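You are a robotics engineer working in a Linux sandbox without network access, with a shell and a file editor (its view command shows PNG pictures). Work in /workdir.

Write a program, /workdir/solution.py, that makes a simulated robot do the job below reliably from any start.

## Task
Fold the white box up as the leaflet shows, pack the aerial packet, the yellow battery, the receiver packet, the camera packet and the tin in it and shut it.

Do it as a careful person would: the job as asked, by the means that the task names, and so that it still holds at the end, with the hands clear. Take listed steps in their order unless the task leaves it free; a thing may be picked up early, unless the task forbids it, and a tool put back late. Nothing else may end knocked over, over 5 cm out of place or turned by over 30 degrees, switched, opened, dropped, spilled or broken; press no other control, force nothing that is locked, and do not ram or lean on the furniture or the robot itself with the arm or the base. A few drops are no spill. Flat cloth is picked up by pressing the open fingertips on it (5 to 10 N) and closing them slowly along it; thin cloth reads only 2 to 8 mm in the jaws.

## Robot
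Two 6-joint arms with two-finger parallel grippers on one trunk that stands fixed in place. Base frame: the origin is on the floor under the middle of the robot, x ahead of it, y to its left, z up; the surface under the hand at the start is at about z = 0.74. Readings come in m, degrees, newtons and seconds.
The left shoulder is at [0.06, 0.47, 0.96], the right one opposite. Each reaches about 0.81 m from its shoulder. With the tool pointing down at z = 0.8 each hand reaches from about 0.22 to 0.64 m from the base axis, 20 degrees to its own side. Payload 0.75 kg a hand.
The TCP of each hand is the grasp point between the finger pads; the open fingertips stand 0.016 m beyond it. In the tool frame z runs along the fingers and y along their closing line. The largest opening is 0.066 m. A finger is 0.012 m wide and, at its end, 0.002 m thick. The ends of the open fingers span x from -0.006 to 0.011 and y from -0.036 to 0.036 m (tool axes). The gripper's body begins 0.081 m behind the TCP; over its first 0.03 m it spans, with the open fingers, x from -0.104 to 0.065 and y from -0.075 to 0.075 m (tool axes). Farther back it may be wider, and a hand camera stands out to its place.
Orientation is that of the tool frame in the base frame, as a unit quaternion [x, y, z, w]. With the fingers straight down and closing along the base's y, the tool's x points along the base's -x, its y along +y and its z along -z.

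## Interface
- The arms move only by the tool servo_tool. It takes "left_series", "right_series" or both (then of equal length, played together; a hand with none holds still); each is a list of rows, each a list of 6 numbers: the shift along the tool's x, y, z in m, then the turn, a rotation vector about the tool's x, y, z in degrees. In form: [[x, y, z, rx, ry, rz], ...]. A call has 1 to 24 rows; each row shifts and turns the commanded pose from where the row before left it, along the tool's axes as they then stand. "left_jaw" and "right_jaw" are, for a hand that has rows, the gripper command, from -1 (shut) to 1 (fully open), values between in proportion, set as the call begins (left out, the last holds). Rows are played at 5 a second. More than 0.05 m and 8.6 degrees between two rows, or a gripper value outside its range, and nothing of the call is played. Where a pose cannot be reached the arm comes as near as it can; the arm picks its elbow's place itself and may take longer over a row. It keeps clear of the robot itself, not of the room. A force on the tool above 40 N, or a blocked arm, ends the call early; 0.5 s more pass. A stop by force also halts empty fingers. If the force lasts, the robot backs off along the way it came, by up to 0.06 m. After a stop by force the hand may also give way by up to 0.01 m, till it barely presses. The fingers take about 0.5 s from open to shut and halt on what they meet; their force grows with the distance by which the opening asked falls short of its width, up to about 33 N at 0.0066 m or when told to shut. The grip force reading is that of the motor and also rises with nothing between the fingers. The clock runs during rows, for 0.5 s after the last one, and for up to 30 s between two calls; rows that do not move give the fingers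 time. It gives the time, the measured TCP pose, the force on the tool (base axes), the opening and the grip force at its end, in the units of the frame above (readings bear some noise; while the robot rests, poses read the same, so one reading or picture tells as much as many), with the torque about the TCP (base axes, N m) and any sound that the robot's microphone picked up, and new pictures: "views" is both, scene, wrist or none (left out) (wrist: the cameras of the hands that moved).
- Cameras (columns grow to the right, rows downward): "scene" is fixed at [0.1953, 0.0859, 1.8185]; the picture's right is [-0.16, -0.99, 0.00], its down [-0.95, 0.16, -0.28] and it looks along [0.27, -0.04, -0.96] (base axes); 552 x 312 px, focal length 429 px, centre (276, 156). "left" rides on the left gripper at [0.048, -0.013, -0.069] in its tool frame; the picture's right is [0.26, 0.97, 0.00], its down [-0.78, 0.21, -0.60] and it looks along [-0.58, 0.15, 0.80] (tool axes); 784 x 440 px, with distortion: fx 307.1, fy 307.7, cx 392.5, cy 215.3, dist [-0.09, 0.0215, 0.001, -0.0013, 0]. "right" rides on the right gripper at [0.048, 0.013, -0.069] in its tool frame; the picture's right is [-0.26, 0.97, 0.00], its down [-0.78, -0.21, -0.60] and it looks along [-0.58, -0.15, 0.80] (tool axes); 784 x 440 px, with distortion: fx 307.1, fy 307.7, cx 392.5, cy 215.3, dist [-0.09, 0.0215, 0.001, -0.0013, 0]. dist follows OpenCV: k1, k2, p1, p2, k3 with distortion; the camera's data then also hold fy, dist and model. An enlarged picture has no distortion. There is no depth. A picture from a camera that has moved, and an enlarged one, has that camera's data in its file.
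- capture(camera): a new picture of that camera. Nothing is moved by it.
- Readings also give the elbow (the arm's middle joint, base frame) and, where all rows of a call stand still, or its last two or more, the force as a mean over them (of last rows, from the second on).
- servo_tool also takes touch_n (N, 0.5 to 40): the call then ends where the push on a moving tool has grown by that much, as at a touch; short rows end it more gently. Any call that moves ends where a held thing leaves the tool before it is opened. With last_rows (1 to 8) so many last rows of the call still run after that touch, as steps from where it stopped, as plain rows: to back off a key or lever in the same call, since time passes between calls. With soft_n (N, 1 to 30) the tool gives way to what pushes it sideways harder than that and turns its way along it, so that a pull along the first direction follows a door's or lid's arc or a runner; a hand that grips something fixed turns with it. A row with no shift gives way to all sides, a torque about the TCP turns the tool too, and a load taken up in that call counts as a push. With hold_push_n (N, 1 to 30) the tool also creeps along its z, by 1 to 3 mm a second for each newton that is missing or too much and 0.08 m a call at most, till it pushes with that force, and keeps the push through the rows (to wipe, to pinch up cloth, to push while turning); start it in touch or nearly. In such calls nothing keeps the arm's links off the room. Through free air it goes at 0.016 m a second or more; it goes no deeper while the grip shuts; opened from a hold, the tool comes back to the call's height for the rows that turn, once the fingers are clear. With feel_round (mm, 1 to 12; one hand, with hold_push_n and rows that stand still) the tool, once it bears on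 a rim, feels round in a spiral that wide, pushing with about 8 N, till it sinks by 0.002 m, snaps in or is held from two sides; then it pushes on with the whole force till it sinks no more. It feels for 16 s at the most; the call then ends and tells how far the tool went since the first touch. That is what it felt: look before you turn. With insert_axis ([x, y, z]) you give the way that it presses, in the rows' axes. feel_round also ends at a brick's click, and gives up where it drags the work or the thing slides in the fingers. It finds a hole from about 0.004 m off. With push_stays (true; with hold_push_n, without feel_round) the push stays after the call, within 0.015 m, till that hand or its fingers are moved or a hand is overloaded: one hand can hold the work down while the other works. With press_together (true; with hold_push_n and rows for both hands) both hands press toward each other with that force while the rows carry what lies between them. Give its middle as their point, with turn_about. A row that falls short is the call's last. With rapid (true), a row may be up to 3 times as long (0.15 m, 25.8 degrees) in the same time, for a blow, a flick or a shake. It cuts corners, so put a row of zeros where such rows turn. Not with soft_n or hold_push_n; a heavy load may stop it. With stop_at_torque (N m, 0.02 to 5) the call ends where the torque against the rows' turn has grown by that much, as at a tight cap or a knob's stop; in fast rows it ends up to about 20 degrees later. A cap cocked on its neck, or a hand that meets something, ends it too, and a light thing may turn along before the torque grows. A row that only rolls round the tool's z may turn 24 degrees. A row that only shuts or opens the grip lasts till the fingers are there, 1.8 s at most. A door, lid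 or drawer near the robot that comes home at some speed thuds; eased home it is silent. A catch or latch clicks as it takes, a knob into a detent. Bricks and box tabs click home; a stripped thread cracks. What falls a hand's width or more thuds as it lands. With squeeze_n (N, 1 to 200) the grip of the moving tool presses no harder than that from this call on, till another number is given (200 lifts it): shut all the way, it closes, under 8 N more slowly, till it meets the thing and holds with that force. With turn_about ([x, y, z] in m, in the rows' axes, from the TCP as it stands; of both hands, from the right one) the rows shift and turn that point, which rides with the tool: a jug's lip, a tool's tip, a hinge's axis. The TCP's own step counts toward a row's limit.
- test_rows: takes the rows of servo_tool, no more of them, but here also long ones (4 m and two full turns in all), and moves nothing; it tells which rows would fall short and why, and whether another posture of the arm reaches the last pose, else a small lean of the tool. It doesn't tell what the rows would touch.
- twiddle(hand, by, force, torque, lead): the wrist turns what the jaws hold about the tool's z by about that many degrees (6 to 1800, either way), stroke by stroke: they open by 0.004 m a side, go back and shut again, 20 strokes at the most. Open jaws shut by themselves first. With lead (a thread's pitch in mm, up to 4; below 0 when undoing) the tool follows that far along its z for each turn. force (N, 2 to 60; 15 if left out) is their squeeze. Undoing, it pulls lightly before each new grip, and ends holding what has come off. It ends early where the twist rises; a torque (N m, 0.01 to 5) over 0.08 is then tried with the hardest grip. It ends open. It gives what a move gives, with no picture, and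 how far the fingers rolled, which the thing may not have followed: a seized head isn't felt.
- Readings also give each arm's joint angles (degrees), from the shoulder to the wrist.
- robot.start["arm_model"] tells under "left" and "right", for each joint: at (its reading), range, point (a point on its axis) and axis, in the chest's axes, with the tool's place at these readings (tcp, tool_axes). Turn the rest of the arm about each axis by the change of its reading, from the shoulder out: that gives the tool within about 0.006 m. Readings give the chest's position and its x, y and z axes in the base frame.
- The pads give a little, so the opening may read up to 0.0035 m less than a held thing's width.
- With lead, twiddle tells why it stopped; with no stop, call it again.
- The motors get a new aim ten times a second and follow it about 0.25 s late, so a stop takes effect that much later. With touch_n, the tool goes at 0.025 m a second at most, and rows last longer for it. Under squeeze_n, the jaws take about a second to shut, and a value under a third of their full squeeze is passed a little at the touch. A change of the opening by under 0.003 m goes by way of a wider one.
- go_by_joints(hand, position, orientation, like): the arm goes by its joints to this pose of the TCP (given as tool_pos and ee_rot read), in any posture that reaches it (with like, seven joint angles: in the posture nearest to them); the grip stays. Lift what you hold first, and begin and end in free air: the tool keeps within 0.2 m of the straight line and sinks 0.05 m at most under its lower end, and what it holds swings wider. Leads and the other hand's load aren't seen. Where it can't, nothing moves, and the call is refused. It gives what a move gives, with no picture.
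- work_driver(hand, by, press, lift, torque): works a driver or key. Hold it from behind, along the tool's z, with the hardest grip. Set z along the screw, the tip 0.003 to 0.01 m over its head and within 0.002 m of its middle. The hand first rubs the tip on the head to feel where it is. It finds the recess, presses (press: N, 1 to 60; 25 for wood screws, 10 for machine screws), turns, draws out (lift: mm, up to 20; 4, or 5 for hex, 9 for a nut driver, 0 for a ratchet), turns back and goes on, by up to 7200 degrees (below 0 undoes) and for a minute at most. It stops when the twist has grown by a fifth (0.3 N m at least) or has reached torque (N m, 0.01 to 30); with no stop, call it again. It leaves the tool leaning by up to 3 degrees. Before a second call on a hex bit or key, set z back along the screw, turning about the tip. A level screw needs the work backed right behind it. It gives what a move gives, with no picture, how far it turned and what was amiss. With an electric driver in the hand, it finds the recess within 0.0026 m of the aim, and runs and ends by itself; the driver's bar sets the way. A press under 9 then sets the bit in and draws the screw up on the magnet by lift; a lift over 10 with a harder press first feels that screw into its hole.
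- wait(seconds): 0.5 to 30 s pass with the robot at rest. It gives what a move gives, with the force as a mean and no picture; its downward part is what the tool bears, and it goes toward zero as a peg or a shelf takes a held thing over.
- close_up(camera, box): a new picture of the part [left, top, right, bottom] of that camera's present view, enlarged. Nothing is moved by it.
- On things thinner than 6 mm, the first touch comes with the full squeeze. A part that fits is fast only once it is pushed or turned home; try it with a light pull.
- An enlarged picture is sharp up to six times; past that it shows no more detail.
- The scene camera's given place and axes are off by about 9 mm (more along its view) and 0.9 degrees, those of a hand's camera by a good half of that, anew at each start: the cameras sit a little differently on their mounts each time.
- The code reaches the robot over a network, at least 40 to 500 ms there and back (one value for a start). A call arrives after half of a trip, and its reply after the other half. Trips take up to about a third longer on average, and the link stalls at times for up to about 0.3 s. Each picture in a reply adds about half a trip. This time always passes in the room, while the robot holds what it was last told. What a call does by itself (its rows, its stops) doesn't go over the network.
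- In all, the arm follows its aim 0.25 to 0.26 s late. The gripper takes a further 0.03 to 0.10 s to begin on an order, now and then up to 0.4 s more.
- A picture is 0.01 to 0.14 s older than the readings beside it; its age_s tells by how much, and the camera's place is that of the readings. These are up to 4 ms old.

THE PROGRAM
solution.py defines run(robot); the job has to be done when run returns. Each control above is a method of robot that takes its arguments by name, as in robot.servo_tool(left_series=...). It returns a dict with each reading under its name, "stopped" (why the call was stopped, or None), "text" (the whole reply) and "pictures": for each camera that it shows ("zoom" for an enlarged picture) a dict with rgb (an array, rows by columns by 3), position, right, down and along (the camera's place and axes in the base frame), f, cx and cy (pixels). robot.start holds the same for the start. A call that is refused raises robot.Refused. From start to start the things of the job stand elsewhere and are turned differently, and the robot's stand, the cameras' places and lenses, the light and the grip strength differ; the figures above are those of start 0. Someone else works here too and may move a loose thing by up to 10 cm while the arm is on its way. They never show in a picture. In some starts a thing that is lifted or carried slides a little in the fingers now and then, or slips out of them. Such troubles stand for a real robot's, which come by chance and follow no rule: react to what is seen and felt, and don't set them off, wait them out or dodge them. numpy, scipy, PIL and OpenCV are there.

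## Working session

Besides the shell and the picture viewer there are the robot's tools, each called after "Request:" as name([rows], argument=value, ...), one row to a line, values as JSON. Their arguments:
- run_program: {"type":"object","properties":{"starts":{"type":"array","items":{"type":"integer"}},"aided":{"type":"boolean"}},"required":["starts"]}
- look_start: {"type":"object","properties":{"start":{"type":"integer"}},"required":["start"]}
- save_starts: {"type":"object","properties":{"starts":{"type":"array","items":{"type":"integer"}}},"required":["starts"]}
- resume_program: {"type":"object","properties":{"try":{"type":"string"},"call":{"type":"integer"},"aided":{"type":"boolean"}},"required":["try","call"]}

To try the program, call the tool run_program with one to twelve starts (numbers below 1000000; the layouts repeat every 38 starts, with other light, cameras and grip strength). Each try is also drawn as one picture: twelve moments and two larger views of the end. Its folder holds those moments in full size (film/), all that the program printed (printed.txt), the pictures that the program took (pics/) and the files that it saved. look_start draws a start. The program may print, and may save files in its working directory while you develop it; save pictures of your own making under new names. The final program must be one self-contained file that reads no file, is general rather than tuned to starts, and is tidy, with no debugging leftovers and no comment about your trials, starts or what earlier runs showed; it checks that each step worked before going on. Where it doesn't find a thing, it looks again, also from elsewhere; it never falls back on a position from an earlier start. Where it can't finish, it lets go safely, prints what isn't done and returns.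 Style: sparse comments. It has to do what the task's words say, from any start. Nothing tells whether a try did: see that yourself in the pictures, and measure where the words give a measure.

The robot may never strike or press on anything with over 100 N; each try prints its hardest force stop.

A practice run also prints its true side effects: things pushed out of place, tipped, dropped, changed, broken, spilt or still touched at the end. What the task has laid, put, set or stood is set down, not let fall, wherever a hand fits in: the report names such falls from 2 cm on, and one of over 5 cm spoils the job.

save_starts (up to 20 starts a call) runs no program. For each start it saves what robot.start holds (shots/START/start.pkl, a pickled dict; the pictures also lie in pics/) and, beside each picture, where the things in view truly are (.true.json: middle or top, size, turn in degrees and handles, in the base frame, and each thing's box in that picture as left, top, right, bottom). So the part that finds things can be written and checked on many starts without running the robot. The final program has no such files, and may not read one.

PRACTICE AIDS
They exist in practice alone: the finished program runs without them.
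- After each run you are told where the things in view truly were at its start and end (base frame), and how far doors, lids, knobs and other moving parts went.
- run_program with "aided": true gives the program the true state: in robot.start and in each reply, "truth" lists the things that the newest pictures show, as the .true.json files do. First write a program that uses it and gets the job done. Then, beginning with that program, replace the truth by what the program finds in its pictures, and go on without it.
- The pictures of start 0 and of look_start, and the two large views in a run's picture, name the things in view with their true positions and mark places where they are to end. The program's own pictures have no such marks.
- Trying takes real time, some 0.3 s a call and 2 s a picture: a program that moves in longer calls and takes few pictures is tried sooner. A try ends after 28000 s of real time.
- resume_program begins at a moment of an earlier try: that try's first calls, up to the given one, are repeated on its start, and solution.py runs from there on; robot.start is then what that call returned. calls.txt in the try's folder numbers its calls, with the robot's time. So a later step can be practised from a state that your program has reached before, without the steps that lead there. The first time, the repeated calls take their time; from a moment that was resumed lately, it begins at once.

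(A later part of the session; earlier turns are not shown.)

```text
 731 FAILED Trouble('it would not stay') ensure:1860 < front:1891 < run:2059

start 6: the program ran to its end; ended at 1187 s after 846 calls; force stops 0; side effects: none; picture: runs/058_start6/film.png
truly, at the start (base frame, m): white box middle [0.388, -0.015, 0.741], turned -28.0 degrees; aerial packet middle [0.553, 0.349, 0.751], turned -11.0 degrees; white box inside top [0.389, -0.014, 0.743], turned -28.0 degrees; yellow battery middle [0.442, -0.36, 0.75], turned -71.0 degrees; receiver packet middle [0.439, 0.381, 0.75], turned -172.0 degrees; camera packet middle [0.366, 0.366, 0.751], turned 19.0 degrees; tin middle [0.555, -0.362, 0.751], turned 173.0 degrees; white box front wall middle [0.339, -0.109, 0.741], turned to -0.0 degrees (shut 90.0, open 0.0); white box wall top middle [0.327, -0.133, 0.741], turned to -0.0 degrees (shut 90.0, open 0.0); white box inner wall middle [0.314, -0.157, 0.741], turned to 0.0 degrees (shut 90.0, open 0.0); white box left front ear middle [0.227, -0.052, 0.741], turned to -0.0 degrees (shut 90.0, open 0.0); white box left side middle [0.277, 0.043, 0.741], turned to 0.0 degrees (shut 90.0, open 0.0); white box right front ear middle [0.45, -0.168, 0.741], turned to -0.0 degrees (shut 90.0, open 0.0); white box right side middle [0.5, -0.073, 0.741], turned to 0.0 degrees (shut 90.0, open 0.0); white box back wall middle [0.437, 0.079, 0.741], turned to -0.0 degrees (shut 90.0, open 0.0); white box left back ear middle [0.326, 0.136, 0.741], turned to 0.0 degrees (shut 90.0, open 0.0)
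truly, at the end (base frame, m): white box middle [0.419, -0.064, 0.741], turned 1.0 degrees; white box inside top [0.419, -0.062, 0.743], turned 1.0 degrees; tin middle [0.473, -0.026, 0.754], turned -118.0 degrees; white box wall top middle [0.42, -0.142, 0.79], turned to 82.0 degrees (shut 90.0, open 0.0); white box front wall middle [0.42, -0.146, 0.766], turned to 89.5 degrees (shut 90.0, open 0.0); white box inner wall middle [0.42, -0.139, 0.767], turned to 97.0 degrees (shut 90.0, open 0.0); white box lid flap middle [0.42, -0.134, 0.763], turned to 84.9 degrees (shut 90.0, open 0.0); white box lid middle [0.419, -0.057, 0.786], turned to 94.8 degrees (shut 90.0, open 0.0); white box left side middle [0.317, -0.065, 0.766], turned to 89.6 degrees (shut 90.0, open 0.0); white box left lid wing middle [0.322, -0.06, 0.768], turned to 91.8 degrees (shut 90.0, open 0.0); white box right lid wing middle [0.514, -0.058, 0.768], turned to 94.3 degrees (shut 90.0, open 0.0); white box back wall middle [0.418, 0.019, 0.766], turned to 87.7 degrees (shut 90.0, open 0.0); white box right side middle [0.521, -0.063, 0.766], turned to 89.6 degrees (shut 90.0, open 0.0); white box right back ear middle [0.493, 0.015, 0.766], turned to 89.9 degrees (shut 90.0, open 0.0)
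truly, parts that move: white box front wall turns from 90 (shut) to 0 (open) degrees: -0 at the start, -0 to 91.7 on the way, 89.5 at the end; white box wall top turns from 90 (shut) to 0 (open) degrees: -0 at the start, -0.1 to 98.6 on the way, 82 at the end; white box inner wall turns from 90 (shut) to 0 (open) degrees: 0 at the start, -1.5 to 108.5 on the way, 97 at the end; white box left front ear turns from 90 (shut) to 0 (open) degrees: -0 at the start, -14.8 to 161.1 on the way, 89.6 at the end; white box left side turns from 90 (shut) to 0 (open) degrees: 0 at the start, 0 to 141.7 on the way, 89.6 at the end; white box right front ear turns from 90 (shut) to 0 (open) degrees: -0 at the start, -8.5 to 163.4 on the way, 89.6 at the end; white box right side turns from 90 (shut) to 0 (open) degrees: 0 at the start, 0 to 138.6 on the way, 89.6 at the end; white box back wall turns from 90 (shut) to 0 (open) degrees: -0 at the start, -0.1 to 90.6 on the way, 87.7 at the end
 845 DONE t=1185

start 7: the program ran to its end; ended at 1539 s after 930 calls; force stops 1, the hardest at 42 N; side effects: none; picture: runs/058_start7/film.png
truly, at the start (base frame, m): white box middle [0.393, -0.015, 0.741], turned 14.0 degrees; aerial packet middle [0.553, 0.23, 0.751], turned -97.0 degrees; white box inside top [0.392, -0.013, 0.743], turned 14.0 degrees; yellow battery middle [0.502, -0.397, 0.75], turned 99.0 degrees; receiver packet middle [0.618, 0.365, 0.75], turned -91.0 degrees; camera packet middle [0.423, 0.392, 0.751], turned -84.0 degrees; tin middle [0.357, -0.329, 0.751], turned 21.0 degrees; white box left front ear middle [0.297, -0.149, 0.741], turned to -0.0 degrees (shut 90.0, open 0.0); white box front wall middle [0.418, -0.117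, 0.741], turned to -0.0 degrees (shut 90.0, open 0.0); white box wall top middle [0.425, -0.144, 0.741], turned to -0.0 degrees (shut 90.0, open 0.0); white box inner wall middle [0.431, -0.17, 0.741], turned to -0.0 degrees (shut 90.0, open 0.0); white box left side middle [0.271, -0.045, 0.741], turned to 0.0 degrees (shut 90.0, open 0.0); white box lid middle [0.343, 0.186, 0.741], turned to -0.0 degrees (shut 90.0, open 0.0); white box lid flap middle [0.32, 0.279, 0.741], turned to 0.0 degrees (shut 90.0, open 0.0); white box right lid wing middle [0.454, 0.216, 0.741], turned to 0.0 degrees (shut 90.0, open 0.0); white box back wall middle [0.367, 0.088, 0.741], turned to -0.0 degrees (shut 90.0, open 0.0)
truly, at the end (base frame, m): white box middle [0.409, -0.064, 0.741], turned -3.0 degrees; white box inside top [0.409, -0.062, 0.743], turned -3.0 degrees; tin middle [0.464, -0.027, 0.754], turned 45.0 degrees; white box wall top middle [0.405, -0.143, 0.79], turned to 81.1 degrees (shut 90.0, open 0.0); white box front wall middle [0.405, -0.146, 0.766], turned to 89.5 degrees (shut 90.0, open 0.0); white box inner wall middle [0.405, -0.139, 0.767], turned to 97.9 degrees (shut 90.0, open 0.0); white box lid flap middle [0.405, -0.134, 0.763], turned to 85.1 degrees (shut 90.0, open 0.0); white box lid middle [0.409, -0.057, 0.786], turned to 94.6 degrees (shut 90.0, open 0.0); white box left side middle [0.307, -0.06, 0.766], turned to 89.6 degrees (shut 90.0, open 0.0); white box right lid wing middle [0.505, -0.064, 0.768], turned to 92.6 degrees (shut 90.0, open 0.0); white box right side middle [0.51, -0.069, 0.766], turned to 89.6 degrees (shut 90.0, open 0.0); white box back wall middle [0.412, 0.018, 0.766], turned to 87.8 degrees (shut 90.0, open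 0.0); white box right back ear middle [0.487, 0.011, 0.766], turned to 90.1 degrees (shut 90.0, open 0.0)
truly, parts that move: white box left front ear turns from 90 (shut) to 0 (open) degrees: -0 at the start, -14.9 to 162 on the way, 89.6 at the end; white box front wall turns from 90 (shut) to 0 (open) degrees: -0 at the start, -0.1 to 91.9 on the way, 89.5 at the end; white box wall top turns from 90 (shut) to 0 (open) degrees: -0 at the start, -0.8 to 98.5 on the way, 81.1 at the end; white box inner wall turns from 90 (shut) to 0 (open) degrees: -0 at the start, -0.7 to 110.6 on the way, 97.9 at the end; white box left side turns from 90 (shut) to 0 (open) degrees: 0 at the start, 0 to 141.7 on the way, 89.6 at the end; white box lid turns from 90 (shut) to 0 (open) degrees: -0 at the start, -0.3 to 94.6 on the way, 94.6 at the end; white box lid flap turns from 90 (shut) to 0 (open) degrees: 0 at the start, -0.1 to 109.9 on the way, 85.1 at the end; white box right lid wing turns from 90 (shut) to 0 (open) degrees: 0 at the start, 0 to 158.9 on the way, 92.6 at the end
 929 DONE t=1537

start 8: the program ran to its end; ended at 1820 s after 1181 calls; force stops 1, the hardest at 41 N; side effects: none; picture: runs/058_start8/film.png
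truly, at the start (base frame, m): white box middle [0.374, -0.098, 0.741], turned -16.0 degrees; aerial packet middle [0.442, 0.296, 0.751], turned -117.0 degrees; white box inside top [0.374, -0.097, 0.743], turned -16.0 degrees; yellow battery middle [0.543, -0.446, 0.75], turned -152.0 degrees; receiver packet middle [0.575, 0.346, 0.75], turned -71.0 degrees; camera packet middle [0.313, 0.27, 0.751], turned 172.0 degrees; tin middle [0.313, -0.468, 0.751], turned 117.0 degrees; white box front wall middle [0.345, -0.2, 0.741], turned to -0.0 degrees (shut 90.0, open 0.0); white box left side middle [0.253, -0.064, 0.741], turned to 0.0 degrees (shut 90.0, open 0.0); white box left lid wing middle [0.319, 0.134, 0.741], turned to 0.0 degrees (shut 90.0, open 0.0); white box wall top middle [0.338, -0.227, 0.741], turned to -0.0 degrees (shut 90.0, open 0.0); white box left front ear middle [0.224, -0.168, 0.741], turned to -0.0 degrees (shut 90.0, open 0.0); white box left back ear middle [0.281, 0.037, 0.741], turned to 0.0 degrees (shut 90.0, open 0.0); white box inner wall middle [0.33, -0.252, 0.741], turned to -0.0 degrees (shut 90.0, open 0.0); white box lid middle [0.429, 0.1, 0.741], turned to 0.0 degrees (shut 90.0, open 0.0); white box back wall middle [0.402, 0.004, 0.741], turned to -0.0 degrees (shut 90.0, open 0.0)
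truly, at the end (base frame, m): white box middle [0.401, -0.073, 0.741], turned -3.0 degrees; white box inside top [0.401, -0.072, 0.743], turned -3.0 degrees; tin middle [0.457, -0.037, 0.754], turned -176.0 degrees; white box wall top middle [0.396, -0.152, 0.79], turned to 79.8 degrees (shut 90.0, open 0.0); white box front wall middle [0.396, -0.155, 0.766], turned to 89.5 degrees (shut 90.0, open 0.0); white box inner wall middle [0.397, -0.148, 0.767], turned to 99.2 degrees (shut 90.0, open 0.0); white box lid flap middle [0.397, -0.144, 0.763], turned to 85.1 degrees (shut 90.0, open 0.0); white box lid middle [0.401, -0.067, 0.786], turned to 94.6 degrees (shut 90.0, open 0.0); white box left side middle [0.299, -0.068, 0.766], turned to 89.6 degrees (shut 90.0, open 0.0); white box left lid wing middle [0.304, -0.064, 0.768], turned to 90.2 degrees (shut 90.0, open 0.0); white box right lid wing middle [0.497, -0.074, 0.768], turned to 92.1 degrees (shut 90.0, open 0.0); white box right side middle [0.502, -0.079, 0.766], turned to 89.6 degrees (shut 90.0, open 0.0); white box back wall middle [0.405, 0.009, 0.766], turned to 87.8 degrees (shut 90.0, open 0.0); white box right back ear middle [0.479, 0.001, 0.766], turned to 90.2 degrees (shut 90.0, open 0.0); leaflet middle [0.675, -0.084, 0.873], turned -98.0 degrees; parcel middle [0.743, 0.43, 0.815], turned -86.0 degrees
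truly, parts that move: white box front wall turns from 90 (shut) to 0 (open) degrees: -0 at the start, -0 to 92.6 on the way, 89.5 at the end; white box left side turns from 90 (shut) to 0 (open) degrees: 0 at the start, 0 to 141.7 on the way, 89.6 at the end; white box left lid wing turns from 90 (shut) to 0 (open) degrees: 0 at the start, 0 to 154.5 on the way, 90.2 at the end; white box wall top turns from 90 (shut) to 0 (open) degrees: -0 at the start, -0.1 to 98.5 on the way, 79.8 at the end; white box left front ear turns from 90 (shut) to 0 (open) degrees: -0 at the start, -14.8 to 163.8 on the way, 89.6 at the end; white box left back ear turns from 90 (shut) to 0 (open) degrees: 0 at the start, -14.8 to 165 on the way, 90.2 at the end; white box inner wall turns from 90 (shut) to 0 (open) degrees: -0 at the start, -1.5 to 111.3 on the way, 99.2 at the end; white box lid turns from 90 (shut) to 0 (open) degrees: 0 at the start, -0.3 to 94.6 on the way, 94.6 at the end
1180 DONE t=1818

start 10: the program ran to its end; ended at 1340 s after 974 calls; force stops 1, the hardest at 40 N; side effects: none; picture: runs/058_start10/film.png
truly, at the start (base frame, m): white box middle [0.46, 0.026, 0.741], turned -23.0 degrees; aerial packet middle [0.542, 0.458, 0.751], turned -160.0 degrees; white box inside top [0.461, 0.027, 0.743], turned -23.0 degrees; yellow battery middle [0.512, -0.473, 0.75], turned 145.0 degrees; receiver packet middle [0.443, 0.437, 0.75], turned -150.0 degrees; camera packet middle [0.355, 0.319, 0.751], turned 109.0 degrees; tin middle [0.47, -0.305, 0.751], turned -180.0 degrees; white box inner wall middle [0.398, -0.122, 0.741], turned to -0.0 degrees (shut 90.0, open 0.0); white box wall top middle [0.408, -0.097,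 0.741], turned to -0.0 degrees (shut 90.0, open 0.0); white box front wall middle [0.419, -0.072, 0.741], turned to -0.0 degrees (shut 90.0, open 0.0); white box left front ear middle [0.303, -0.025, 0.741], turned to -0.0 degrees (shut 90.0, open 0.0); white box left back ear middle [0.385, 0.171, 0.741], turned to 0.0 degrees (shut 90.0, open 0.0); white box left lid wing middle [0.435, 0.263, 0.741], turned to 0.0 degrees (shut 90.0, open 0.0); white box left side middle [0.344, 0.074, 0.741], turned to 0.0 degrees (shut 90.0, open 0.0); white box right front ear middle [0.534, -0.122, 0.741], turned to -0.0 degrees (shut 90.0, open 0.0); white box back wall middle [0.501, 0.123, 0.741], turned to -0.0 degrees (shut 90.0, open 0.0)
truly, at the end (base frame, m): white box middle [0.407, -0.07, 0.741], turned -3.0 degrees; white box inside top [0.407, -0.069, 0.743], turned -3.0 degrees; tin middle [0.464, -0.03, 0.754], turned -149.0 degrees; white box wall top middle [0.403, -0.149, 0.79], turned to 80.0 degrees (shut 90.0, open 0.0); white box front wall middle [0.403, -0.152, 0.766], turned to 89.5 degrees (shut 90.0, open 0.0); white box inner wall middle [0.404, -0.145, 0.767], turned to 99.0 degrees (shut 90.0, open 0.0); white box lid flap middle [0.404, -0.14, 0.763], turned to 84.9 degrees (shut 90.0, open 0.0); white box lid middle [0.408, -0.063, 0.786], turned to 94.9 degrees (shut 90.0, open 0.0); white box left side middle [0.306, -0.065, 0.766], turned to 89.6 degrees (shut 90.0, open 0.0); white box left lid wing middle [0.311, -0.061, 0.768], turned to 90.3 degrees (shut 90.0, open 0.0); white box right lid wing middle [0.504, -0.07, 0.768], turned to 90.8 degrees (shut 90.0, open 0.0); white box right side middle [0.509, -0.075, 0.766], turned to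 89.6 degrees (shut 90.0, open 0.0); white box back wall middle [0.412, 0.012, 0.766], turned to 87.6 degrees (shut 90.0, open 0.0); white box right back ear middle [0.486, 0.004, 0.766], turned to 89.9 degrees (shut 90.0, open 0.0)
truly, parts that move: white box inner wall turns from 90 (shut) to 0 (open) degrees: -0 at the start, -0.5 to 109.8 on the way, 99 at the end; white box wall top turns from 90 (shut) to 0 (open) degrees: -0 at the start, -0.7 to 96.5 on the way, 80 at the end; white box front wall turns from 90 (shut) to 0 (open) degrees: -0 at the start, -0 to 93.6 on the way, 89.5 at the end; white box left front ear turns from 90 (shut) to 0 (open) degrees: -0 at the start, -14.9 to 159.9 on the way, 89.6 at the end; white box left back ear turns from 90 (shut) to 0 (open) degrees: 0 at the start, -14.8 to 162.9 on the way, 89.9 at the end; white box left lid wing turns from 90 (shut) to 0 (open) degrees: 0 at the start, 0 to 155.3 on the way, 90.3 at the end; white box left side turns from 90 (shut) to 0 (open) degrees: 0 at the start, -0.1 to 141.7 on the way, 89.6 at the end; white box right front ear turns from 90 (shut) to 0 (open) degrees: -0 at the start, -0.7 to 162.9 on the way, 89.6 at the end
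 973 DONE t=1338

start 11: the program ran to its end; ended at 1203 s after 855 calls; force stops 0; side effects: none; picture: runs/058_start11/film.png
truly, at the start (base frame, m): white box middle [0.419, 0.008, 0.741], turned -27.0 degrees; aerial packet middle [0.568, 0.382, 0.751], turned 122.0 degrees; white box inside top [0.42, 0.01, 0.743], turned -27.0 degrees; yellow battery middle [0.39, -0.326, 0.75], turned -42.0 degrees; receiver packet middle [0.296, 0.389, 0.75], turned 25.0 degrees; camera packet middle [0.476, 0.471, 0.751], turned 97.0 degrees; tin middle [0.605, -0.226, 0.751], turned -102.0 degrees; white box left lid wing middle [0.412, 0.247, 0.741], turned to 0.0 degrees (shut 90.0, open 0.0); white box lid middle [0.514, 0.191, 0.741], turned to 0.0 degrees (shut 90.0, open 0.0); white box left back ear middle [0.356, 0.159, 0.741], turned to 0.0 degrees (shut 90.0, open 0.0); white box lid flap middle [0.558, 0.277, 0.741], turned to 0.0 degrees (shut 90.0, open 0.0); white box back wall middle [0.468, 0.102, 0.741], turned to -0.0 degrees (shut 90.0, open 0.0); white box left front ear middle [0.258, -0.03, 0.741], turned to -0.0 degrees (shut 90.0, open 0.0); white box left side middle [0.307, 0.066, 0.741], turned to 0.0 degrees (shut 90.0, open 0.0); white box right lid wing middle [0.618, 0.141, 0.741], turned to 0.0 degrees (shut 90.0, open 0.0); white box wall top middle [0.358, -0.11, 0.741], turned to -0.0 degrees (shut 90.0, open 0.0)
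truly, at the end (base frame, m): white box middle [0.404, -0.075, 0.741], turned -3.0 degrees; white box inside top [0.404, -0.073, 0.743], turned -3.0 degrees; tin middle [0.461, -0.037, 0.754], turned -76.0 degrees; white box wall top middle [0.399, -0.153, 0.79], turned to 78.1 degrees (shut 90.0, open 0.0); white box front wall middle [0.399, -0.156, 0.766], turned to 89.5 degrees (shut 90.0, open 0.0); white box inner wall middle [0.4, -0.149, 0.767], turned to 100.8 degrees (shut 90.0, open 0.0); white box lid flap middle [0.4, -0.145, 0.763], turned to 85.0 degrees (shut 90.0, open 0.0); white box lid middle [0.405, -0.068, 0.786], turned to 94.8 degrees (shut 90.0, open 0.0); white box left side middle [0.303, -0.068, 0.766], turned to 89.6 degrees (shut 90.0, open 0.0); white box left lid wing middle [0.307, -0.064, 0.768], turned to 88.1 degrees (shut 90.0, open 0.0); white box right lid wing middle [0.5, -0.076, 0.768], turned to 93.4 degrees (shut 90.0, open 0.0); white box right side middle [0.506, -0.081, 0.766], turned to 89.6 degrees (shut 90.0, open 0.0); white box back wall middle [0.409, 0.008, 0.766], turned to 87.7 degrees (shut 90.0, open 0.0); white box right back ear middle [0.483, -0.001, 0.766], turned to 90.0 degrees (shut 90.0, open 0.0)
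truly, parts that move: white box left lid wing turns from 90 (shut) to 0 (open) degrees: 0 at the start, 0 to 151.2 on the way, 88.1 at the end; white box lid turns from 90 (shut) to 0 (open) degrees: 0 at the start, -0.3 to 94.8 on the way, 94.8 at the end; white box left back ear turns from 90 (shut) to 0 (open) degrees: 0 at the start, -14.1 to 162.3 on the way, 90 at the end; white box lid flap turns from 90 (shut) to 0 (open) degrees: 0 at the start, -0.1 to 109.8 on the way, 85 at the end; white box back wall turns from 90 (shut) to 0 (open) degrees: -0 at the start, -0.1 to 90.6 on the way, 87.7 at the end; white box left front ear turns from 90 (shut) to 0 (open) degrees: -0 at the start, -14.1 to 162.9 on the way, 89.6 at the end; white box left side turns from 90 (shut) to 0 (open) degrees: 0 at the start, 0 to 141.3 on the way, 89.6 at the end; white box right lid wing turns from 90 (shut) to 0 (open) degrees: 0 at the start, 0 to 160.2 on the way, 93.4 at the end
 854 DONE t=1201

start 12: the program ran to its end; ended at 1334 s after 831 calls; force stops 0; side effects: none; picture: runs/058_start12/film.png
truly, at the start (base frame, m): white box middle [0.401, -0.135, 0.741], turned 21.0 degrees; aerial packet middle [0.642, 0.19, 0.751], turned -4.0 degrees; white box inside top [0.401, -0.133, 0.743], turned 21.0 degrees; yellow battery middle [0.505, -0.478, 0.75], turned 127.0 degrees; receiver packet middle [0.517, 0.181, 0.75], turned 164.0 degrees; camera packet middle [0.292, 0.287, 0.751], turned -144.0 degrees; tin middle [0.419, -0.389, 0.751], turned -104.0 degrees; white box front wall middle [0.44, -0.233, 0.741], turned to -0.0 degrees (shut 90.0, open 0.0); white box left side middle [0.284, -0.18, 0.741], turned to 0.0 degrees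 (shut 90.0, open 0.0); white box left front ear middle [0.323, -0.28, 0.741], turned to -0.0 degrees (shut 90.0, open 0.0); white box wall top middle [0.45, -0.259, 0.741], turned to -0.0 degrees (shut 90.0, open 0.0); white box lid middle [0.326, 0.057, 0.741], turned to 0.0 degrees (shut 90.0, open 0.0); white box inner wall middle [0.459, -0.284, 0.741], turned to -0.0 degrees (shut 90.0, open 0.0); white box right lid wing middle [0.433, 0.102, 0.741], turned to 0.0 degrees (shut 90.0, open 0.0); white box back wall middle [0.363, -0.036, 0.741], turned to -0.0 degrees (shut 90.0, open 0.0); white box lid flap middle [0.291, 0.147, 0.741], turned to 0.0 degrees (shut 90.0, open 0.0)
truly, at the end (base frame, m): white box middle [0.416, -0.063, 0.741], turned -2.0 degrees; white box inside top [0.416, -0.062, 0.743], turned -2.0 degrees; tin middle [0.471, -0.024, 0.754], turned -39.0 degrees; white box wall top middle [0.413, -0.142, 0.79], turned to 80.6 degrees (shut 90.0, open 0.0); white box front wall middle [0.413, -0.145, 0.766], turned to 89.5 degrees (shut 90.0, open 0.0); white box inner wall middle [0.413, -0.138, 0.767], turned to 98.5 degrees (shut 90.0, open 0.0); white box lid flap middle [0.413, -0.134, 0.763], turned to 85.1 degrees (shut 90.0, open 0.0); white box lid middle [0.416, -0.057, 0.786], turned to 94.6 degrees (shut 90.0, open 0.0); white box left side middle [0.315, -0.059, 0.766], turned to 89.6 degrees (shut 90.0, open 0.0); white box right lid wing middle [0.512, -0.063, 0.768], turned to 94.3 degrees (shut 90.0, open 0.0); white box right side middle [0.518, -0.067, 0.766], turned to 89.6 degrees (shut 90.0, open 0.0); white box back wall middle [0.419, 0.019, 0.766], turned to 87.8 degrees (shut 90.0, open 0.0); white box right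 back ear middle [0.494, 0.012, 0.766], turned to 90.1 degrees (shut 90.0, open 0.0); leaflet middle [0.721, -0.091, 0.873], turned -102.0 degrees; parcel middle [0.748, 0.396, 0.815], turned -88.0 degrees
truly, parts that move: white box front wall turns from 90 (shut) to 0 (open) degrees: -0 at the start, -0 to 92.1 on the way, 89.5 at the end; white box left side turns from 90 (shut) to 0 (open) degrees: 0 at the start, 0 to 142.4 on the way, 89.6 at the end; white box left front ear turns from 90 (shut) to 0 (open) degrees: -0 at the start, -17.5 to 162.1 on the way, 89.6 at the end; white box wall top turns from 90 (shut) to 0 (open) degrees: -0 at the start, -0.3 to 99 on the way, 80.6 at the end; white box lid turns from 90 (shut) to 0 (open) degrees: 0 at the start, -0.3 to 94.6 on the way, 94.6 at the end; white box inner wall turns from 90 (shut) to 0 (open) degrees: -0 at the start, -0.8 to 118.8 on the way, 98.5 at the end; white box right lid wing turns from 90 (shut) to 0 (open) degrees: 0 at the start, 0 to 161.5 on the way, 94.3 at the end; white box back wall turns from 90 (shut) to 0 (open) degrees: -0 at the start, -0.1 to 90.7 on the way, 87.8 at the end
 830 DONE t=1331

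start 26: the program ran to its end; ended at 1232 s after 831 calls; force stops 1, the hardest at 40 N; side effects: none; picture: runs/058_start26/film.png
truly, at the start (base frame, m): white box middle [0.293, -0.151, 0.741], turned -22.0 degrees; aerial packet middle [0.472, 0.209, 0.751], turned 12.0 degrees; white box inside top [0.294, -0.149, 0.743], turned -22.0 degrees; yellow battery middle [0.441, -0.319, 0.75], turned -111.0 degrees; receiver packet middle [0.291, 0.215, 0.75], turned -5.0 degrees; camera packet middle [0.357, 0.326, 0.751], turned 90.0 degrees; tin middle [0.381, -0.508, 0.751], turned -109.0 degrees; white box lid middle [0.371, 0.04, 0.741], turned to 0.0 degrees (shut 90.0, open 0.0); white box left lid wing middle [0.265, 0.086, 0.741], turned to 0.0 degrees (shut 90.0, open 0.0); white box lid flap middle [0.407, 0.13, 0.741], turned to 0.0 degrees (shut 90.0, open 0.0); white box back wall middle [0.333, -0.053, 0.741], turned to -0.0 degrees (shut 90.0, open 0.0); white box left back ear middle [0.216, -0.006, 0.741], turned to 0.0 degrees (shut 90.0, open 0.0); white box right lid wing middle [0.479, 0.0, 0.741], turned to 0.0 degrees (shut 90.0, open 0.0); white box right front ear middle [0.37, -0.297, 0.741], turned to -0.0 degrees (shut 90.0, open 0.0); white box right back ear middle [0.449, -0.1, 0.741], turned to 0.0 degrees (shut 90.0, open 0.0); white box front wall middle [0.254, -0.249, 0.741], turned to -0.0 degrees (shut 90.0, open 0.0)
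truly, at the end (base frame, m): white box middle [0.399, -0.053, 0.741], turned 3.0 degrees; aerial packet middle [0.479, 0.341, 0.751], turned 19.0 degrees; white box inside top [0.399, -0.052, 0.743], turned 3.0 degrees; yellow battery middle [0.499, -0.337, 0.75], turned 162.0 degrees; receiver packet middle [0.42, 0.42, 0.75], turned -42.0 degrees; camera packet middle [0.358, 0.342, 0.751], turned 12.0 degrees; tin middle [0.381, -0.508, 0.751], turned -109.0 degrees; white box wall top middle [0.405, -0.164, 0.783], turned to 33.3 degrees (shut 90.0, open 0.0); white box inner wall middle [0.404, -0.143, 0.795], turned to 73.3 degrees (shut 90.0, open 0.0); white box lid flap middle [0.382, 0.248, 0.742], turned to 0.0 degrees (shut 90.0, open 0.0); white box left front ear middle [0.329, -0.138, 0.768], turned to 86.3 degrees (shut 90.0, open 0.0); white box front wall middle [0.405, -0.15, 0.761], turned to 52.2 degrees (shut 90.0, open 0.0); white box lid middle [0.387, 0.153, 0.742], turned to -0.0 degrees (shut 90.0, open 0.0); white box right front ear middle [0.479, -0.129, 0.769], turned to 86.4 degrees (shut 90.0, open 0.0); white box left lid wing middle [0.272, 0.149, 0.742], turned to 0.1 degrees (shut 90.0, open 0.0); white box right lid wing middle [0.502, 0.162, 0.742], turned to 0.1 degrees (shut 90.0, open 0.0)
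truly, parts that move: white box lid turns from 90 (shut) to 0 (open) degrees: 0 at the start, -0.7 to 0 on the way, -0 at the end; white box left lid wing turns from 90 (shut) to 0 (open) degrees: 0 at the start, 0 to 0.1 on the way, 0.1 at the end; white box lid flap turns from 90 (shut) to 0 (open) degrees: 0 at the start, -0.1 to 0 on the way, 0 at the end; white box back wall turns from 90 (shut) to 0 (open) degrees: -0 at the start, -0 to 11.7 on the way, 0 at the end; white box left back ear turns from 90 (shut) to 0 (open) degrees: 0 at the start, -14.9 to 162.8 on the way, 84.4 at the end; white box right lid wing turns from 90 (shut) to 0 (open) degrees: 0 at the start, 0 to 0.1 on the way, 0.1 at the end; white box right front ear turns from 90 (shut) to 0 (open) degrees: -0 at the start, -8.9 to 162.2 on the way, 86.4 at the end; white box right back ear turns from 90 (shut) to 0 (open) degrees: 0 at the start, -8.9 to 161.5 on the way, 84.6 at the end
 827 FAILED Trouble('it would not stay') ensure:1860 < front:1891 < run:2059

start 30: the program ran to its end; ended at 1384 s after 813 calls; force stops 0; side effects: none; picture: runs/058_start30/film.png
truly, at the start (base frame, m): white box middle [0.408, 0.05, 0.741], turned -170.0 degrees; aerial packet middle [0.503, 0.484, 0.751], turned -77.0 degrees; white box inside top [0.408, 0.049, 0.743], turned -170.0 degrees; yellow battery middle [0.419, -0.447, 0.75], turned -175.0 degrees; receiver packet middle [0.528, 0.276, 0.75], turned 31.0 degrees; camera packet middle [0.339, 0.3, 0.751], turned 131.0 degrees; tin middle [0.3, -0.443, 0.751], turned -98.0 degrees; white box inner wall middle [0.379, 0.208, 0.741], turned to 0.0 degrees (shut 90.0, open 0.0); white box wall top middle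 [0.384, 0.181, 0.741], turned to -0.0 degrees (shut 90.0, open 0.0); white box front wall middle [0.389, 0.154, 0.741], turned to -0.0 degrees (shut 90.0, open 0.0); white box right front ear middle [0.265, 0.134, 0.741], turned to -0.0 degrees (shut 90.0, open 0.0); white box right back ear middle [0.303, -0.076, 0.741], turned to 0.0 degrees (shut 90.0, open 0.0); white box left front ear middle [0.512, 0.178, 0.741], turned to -0.0 degrees (shut 90.0, open 0.0); white box right lid wing middle [0.332, -0.176, 0.741], turned to 0.0 degrees (shut 90.0, open 0.0); white box back wall middle [0.427, -0.054, 0.741], turned to -0.0 degrees (shut 90.0, open 0.0); white box lid middle [0.445, -0.153, 0.741], turned to 0.0 degrees (shut 90.0, open 0.0)
truly, at the end (base frame, m): white box middle [0.406, 0.064, 0.741], turned -179.0 degrees; white box inside top [0.406, 0.063, 0.743], turned -179.0 degrees; white box wall top middle [0.404, 0.143, 0.79], turned to 77.8 degrees (shut 90.0, open 0.0); white box front wall middle [0.404, 0.146, 0.766], turned to 89.5 degrees (shut 90.0, open 0.0); white box inner wall middle [0.404, 0.139, 0.767], turned to 101.1 degrees (shut 90.0, open 0.0); white box lid flap middle [0.404, 0.135, 0.763], turned to 84.9 degrees (shut 90.0, open 0.0); white box lid middle [0.406, 0.058, 0.786], turned to 94.8 degrees (shut 90.0, open 0.0); white box right side middle [0.305, 0.062, 0.766], turned to 89.6 degrees (shut 90.0, open 0.0); white box right lid wing middle [0.31, 0.057, 0.768], turned to 91.5 degrees (shut 90.0, open 0.0); white box left lid wing middle [0.503, 0.062, 0.768], turned to 92.4 degrees (shut 90.0, open 0.0); white box left side middle [0.508, 0.067, 0.766], turned to 89.6 degrees (shut 90.0, open 0.0); white box back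 wall middle [0.408, -0.018, 0.766], turned to 87.6 degrees (shut 90.0, open 0.0); leaflet middle [0.719, -0.107, 0.873], turned -89.0 degrees; parcel middle [0.743, 0.43, 0.815], turned -86.0 degrees
truly, parts that move: white box inner wall turns from 90 (shut) to 0 (open) degrees: 0 at the start, -1.4 to 112 on the way, 101.1 at the end; white box wall top turns from 90 (shut) to 0 (open) degrees: -0 at the start, -0.1 to 86.9 on the way, 77.8 at the end; white box front wall turns from 90 (shut) to 0 (open) degrees: -0 at the start, -0 to 92.2 on the way, 89.5 at the end; white box right front ear turns from 90 (shut) to 0 (open) degrees: -0 at the start, -16 to 165 on the way, 89.6 at the end; white box right back ear turns from 90 (shut) to 0 (open) degrees: 0 at the start, -15.9 to 165 on the way, 89.3 at the end; white box left front ear turns from 90 (shut) to 0 (open) degrees: -0 at the start, -8.6 to 161.6 on the way, 89.6 at the end; white box right lid wing turns from 90 (shut) to 0 (open) degrees: 0 at the start, 0 to 156.5 on the way, 91.5 at the end; white box back wall turns from 90 (shut) to 0 (open) degrees: -0 at the start, -0.1 to 90.6 on the way, 87.6 at the end
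 812 DONE t=1382

start 13: the program ran to its end; ended at 1391 s after 880 calls; force stops 1, the hardest at 40 N; side effects: none; picture: runs/058_start13/film.png
truly, at the start (base frame, m): white box middle [0.358, 0.034, 0.741], turned 1.0 degrees; aerial packet middle [0.31, 0.456, 0.751], turned -83.0 degrees; white box inside top [0.358, 0.036, 0.743], turned 1.0 degrees; yellow battery middle [0.54, -0.193, 0.75], turned -65.0 degrees; receiver packet middle [0.563, 0.361, 0.75], turned 23.0 degrees; camera packet middle [0.471, 0.482, 0.751], turned -92.0 degrees; tin middle [0.388, -0.363, 0.751], turned 84.0 degrees; white box left front ear middle [0.235, -0.076, 0.741], turned to -0.0 degrees (shut 90.0, open 0.0); white box left side middle [0.232, 0.031, 0.741], turned to 0.0 degrees (shut 90.0, open 0.0); white box front wall middle [0.36, -0.072, 0.741], turned to -0.0 degrees (shut 90.0, open 0.0); white box wall top middle [0.361, -0.099, 0.741], turned to -0.0 degrees (shut 90.0, open 0.0); white box inner wall middle [0.361, -0.126, 0.741], turned to -0.0 degrees (shut 90.0, open 0.0); white box lid flap middle [0.351, 0.336, 0.741], turned to 0.0 degrees (shut 90.0, open 0.0); white box right lid wing middle [0.468, 0.246, 0.741], turned to 0.0 degrees (shut 90.0, open 0.0); white box left back ear middle [0.23, 0.136, 0.741], turned to 0.0 degrees (shut 90.0, open 0.0); white box back wall middle [0.355, 0.14, 0.741], turned to -0.0 degrees (shut 90.0, open 0.0)
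truly, at the end (base frame, m): white box middle [0.41, -0.08, 0.741], turned -1.0 degrees; white box inside top [0.41, -0.078, 0.743], turned -1.0 degrees; tin middle [0.465, -0.041, 0.754], turned 122.0 degrees; white box wall top middle [0.409, -0.159, 0.79], turned to 80.5 degrees (shut 90.0, open 0.0); white box front wall middle [0.409, -0.162, 0.766], turned to 89.5 degrees (shut 90.0, open 0.0); white box inner wall middle [0.409, -0.155, 0.767], turned to 98.6 degrees (shut 90.0, open 0.0); white box lid flap middle [0.409, -0.15, 0.763], turned to 84.8 degrees (shut 90.0, open 0.0); white box lid middle [0.41, -0.073, 0.786], turned to 94.9 degrees (shut 90.0, open 0.0); white box left side middle [0.309, -0.079, 0.766], turned to 90.4 degrees (shut 90.0, open 0.0); white box right lid wing middle [0.506, -0.076, 0.768], turned to 92.6 degrees (shut 90.0, open 0.0); white box right side middle [0.512, -0.081, 0.766], turned to 89.6 degrees (shut 90.0, open 0.0); white box back wall middle [0.411, 0.003, 0.766], turned to 87.6 degrees (shut 90.0, open 0.0); white box right back ear middle [0.485, -0.002, 0.766], turned to 89.8 degrees (shut 90.0, open 0.0); leaflet middle [0.7, 0.003, 0.873], turned -87.0 degrees
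truly, parts that move: white box left front ear turns from 90 (shut) to 0 (open) degrees: -0 at the start, -20.4 to 165.8 on the way, 89.6 at the end; white box left side turns from 90 (shut) to 0 (open) degrees: 0 at the start, 0 to 143.4 on the way, 90.4 at the end; white box front wall turns from 90 (shut) to 0 (open) degrees: -0 at the start, -0 to 93 on the way, 89.5 at the end; white box wall top turns from 90 (shut) to 0 (open) degrees: -0 at the start, -0.1 to 97.8 on the way, 80.5 at the end; white box inner wall turns from 90 (shut) to 0 (open) degrees: -0 at the start, -1.4 to 117.2 on the way, 98.6 at the end; white box lid flap turns from 90 (shut) to 0 (open) degrees: 0 at the start, -0.2 to 111.2 on the way, 84.8 at the end; white box right lid wing turns from 90 (shut) to 0 (open) degrees: 0 at the start, 0 to 159 on the way, 92.6 at the end; white box left back ear turns from 90 (shut) to 0 (open) degrees: 0 at the start, -20.3 to 162.8 on the way, 89.4 at the end
 879 DONE t=1389
```

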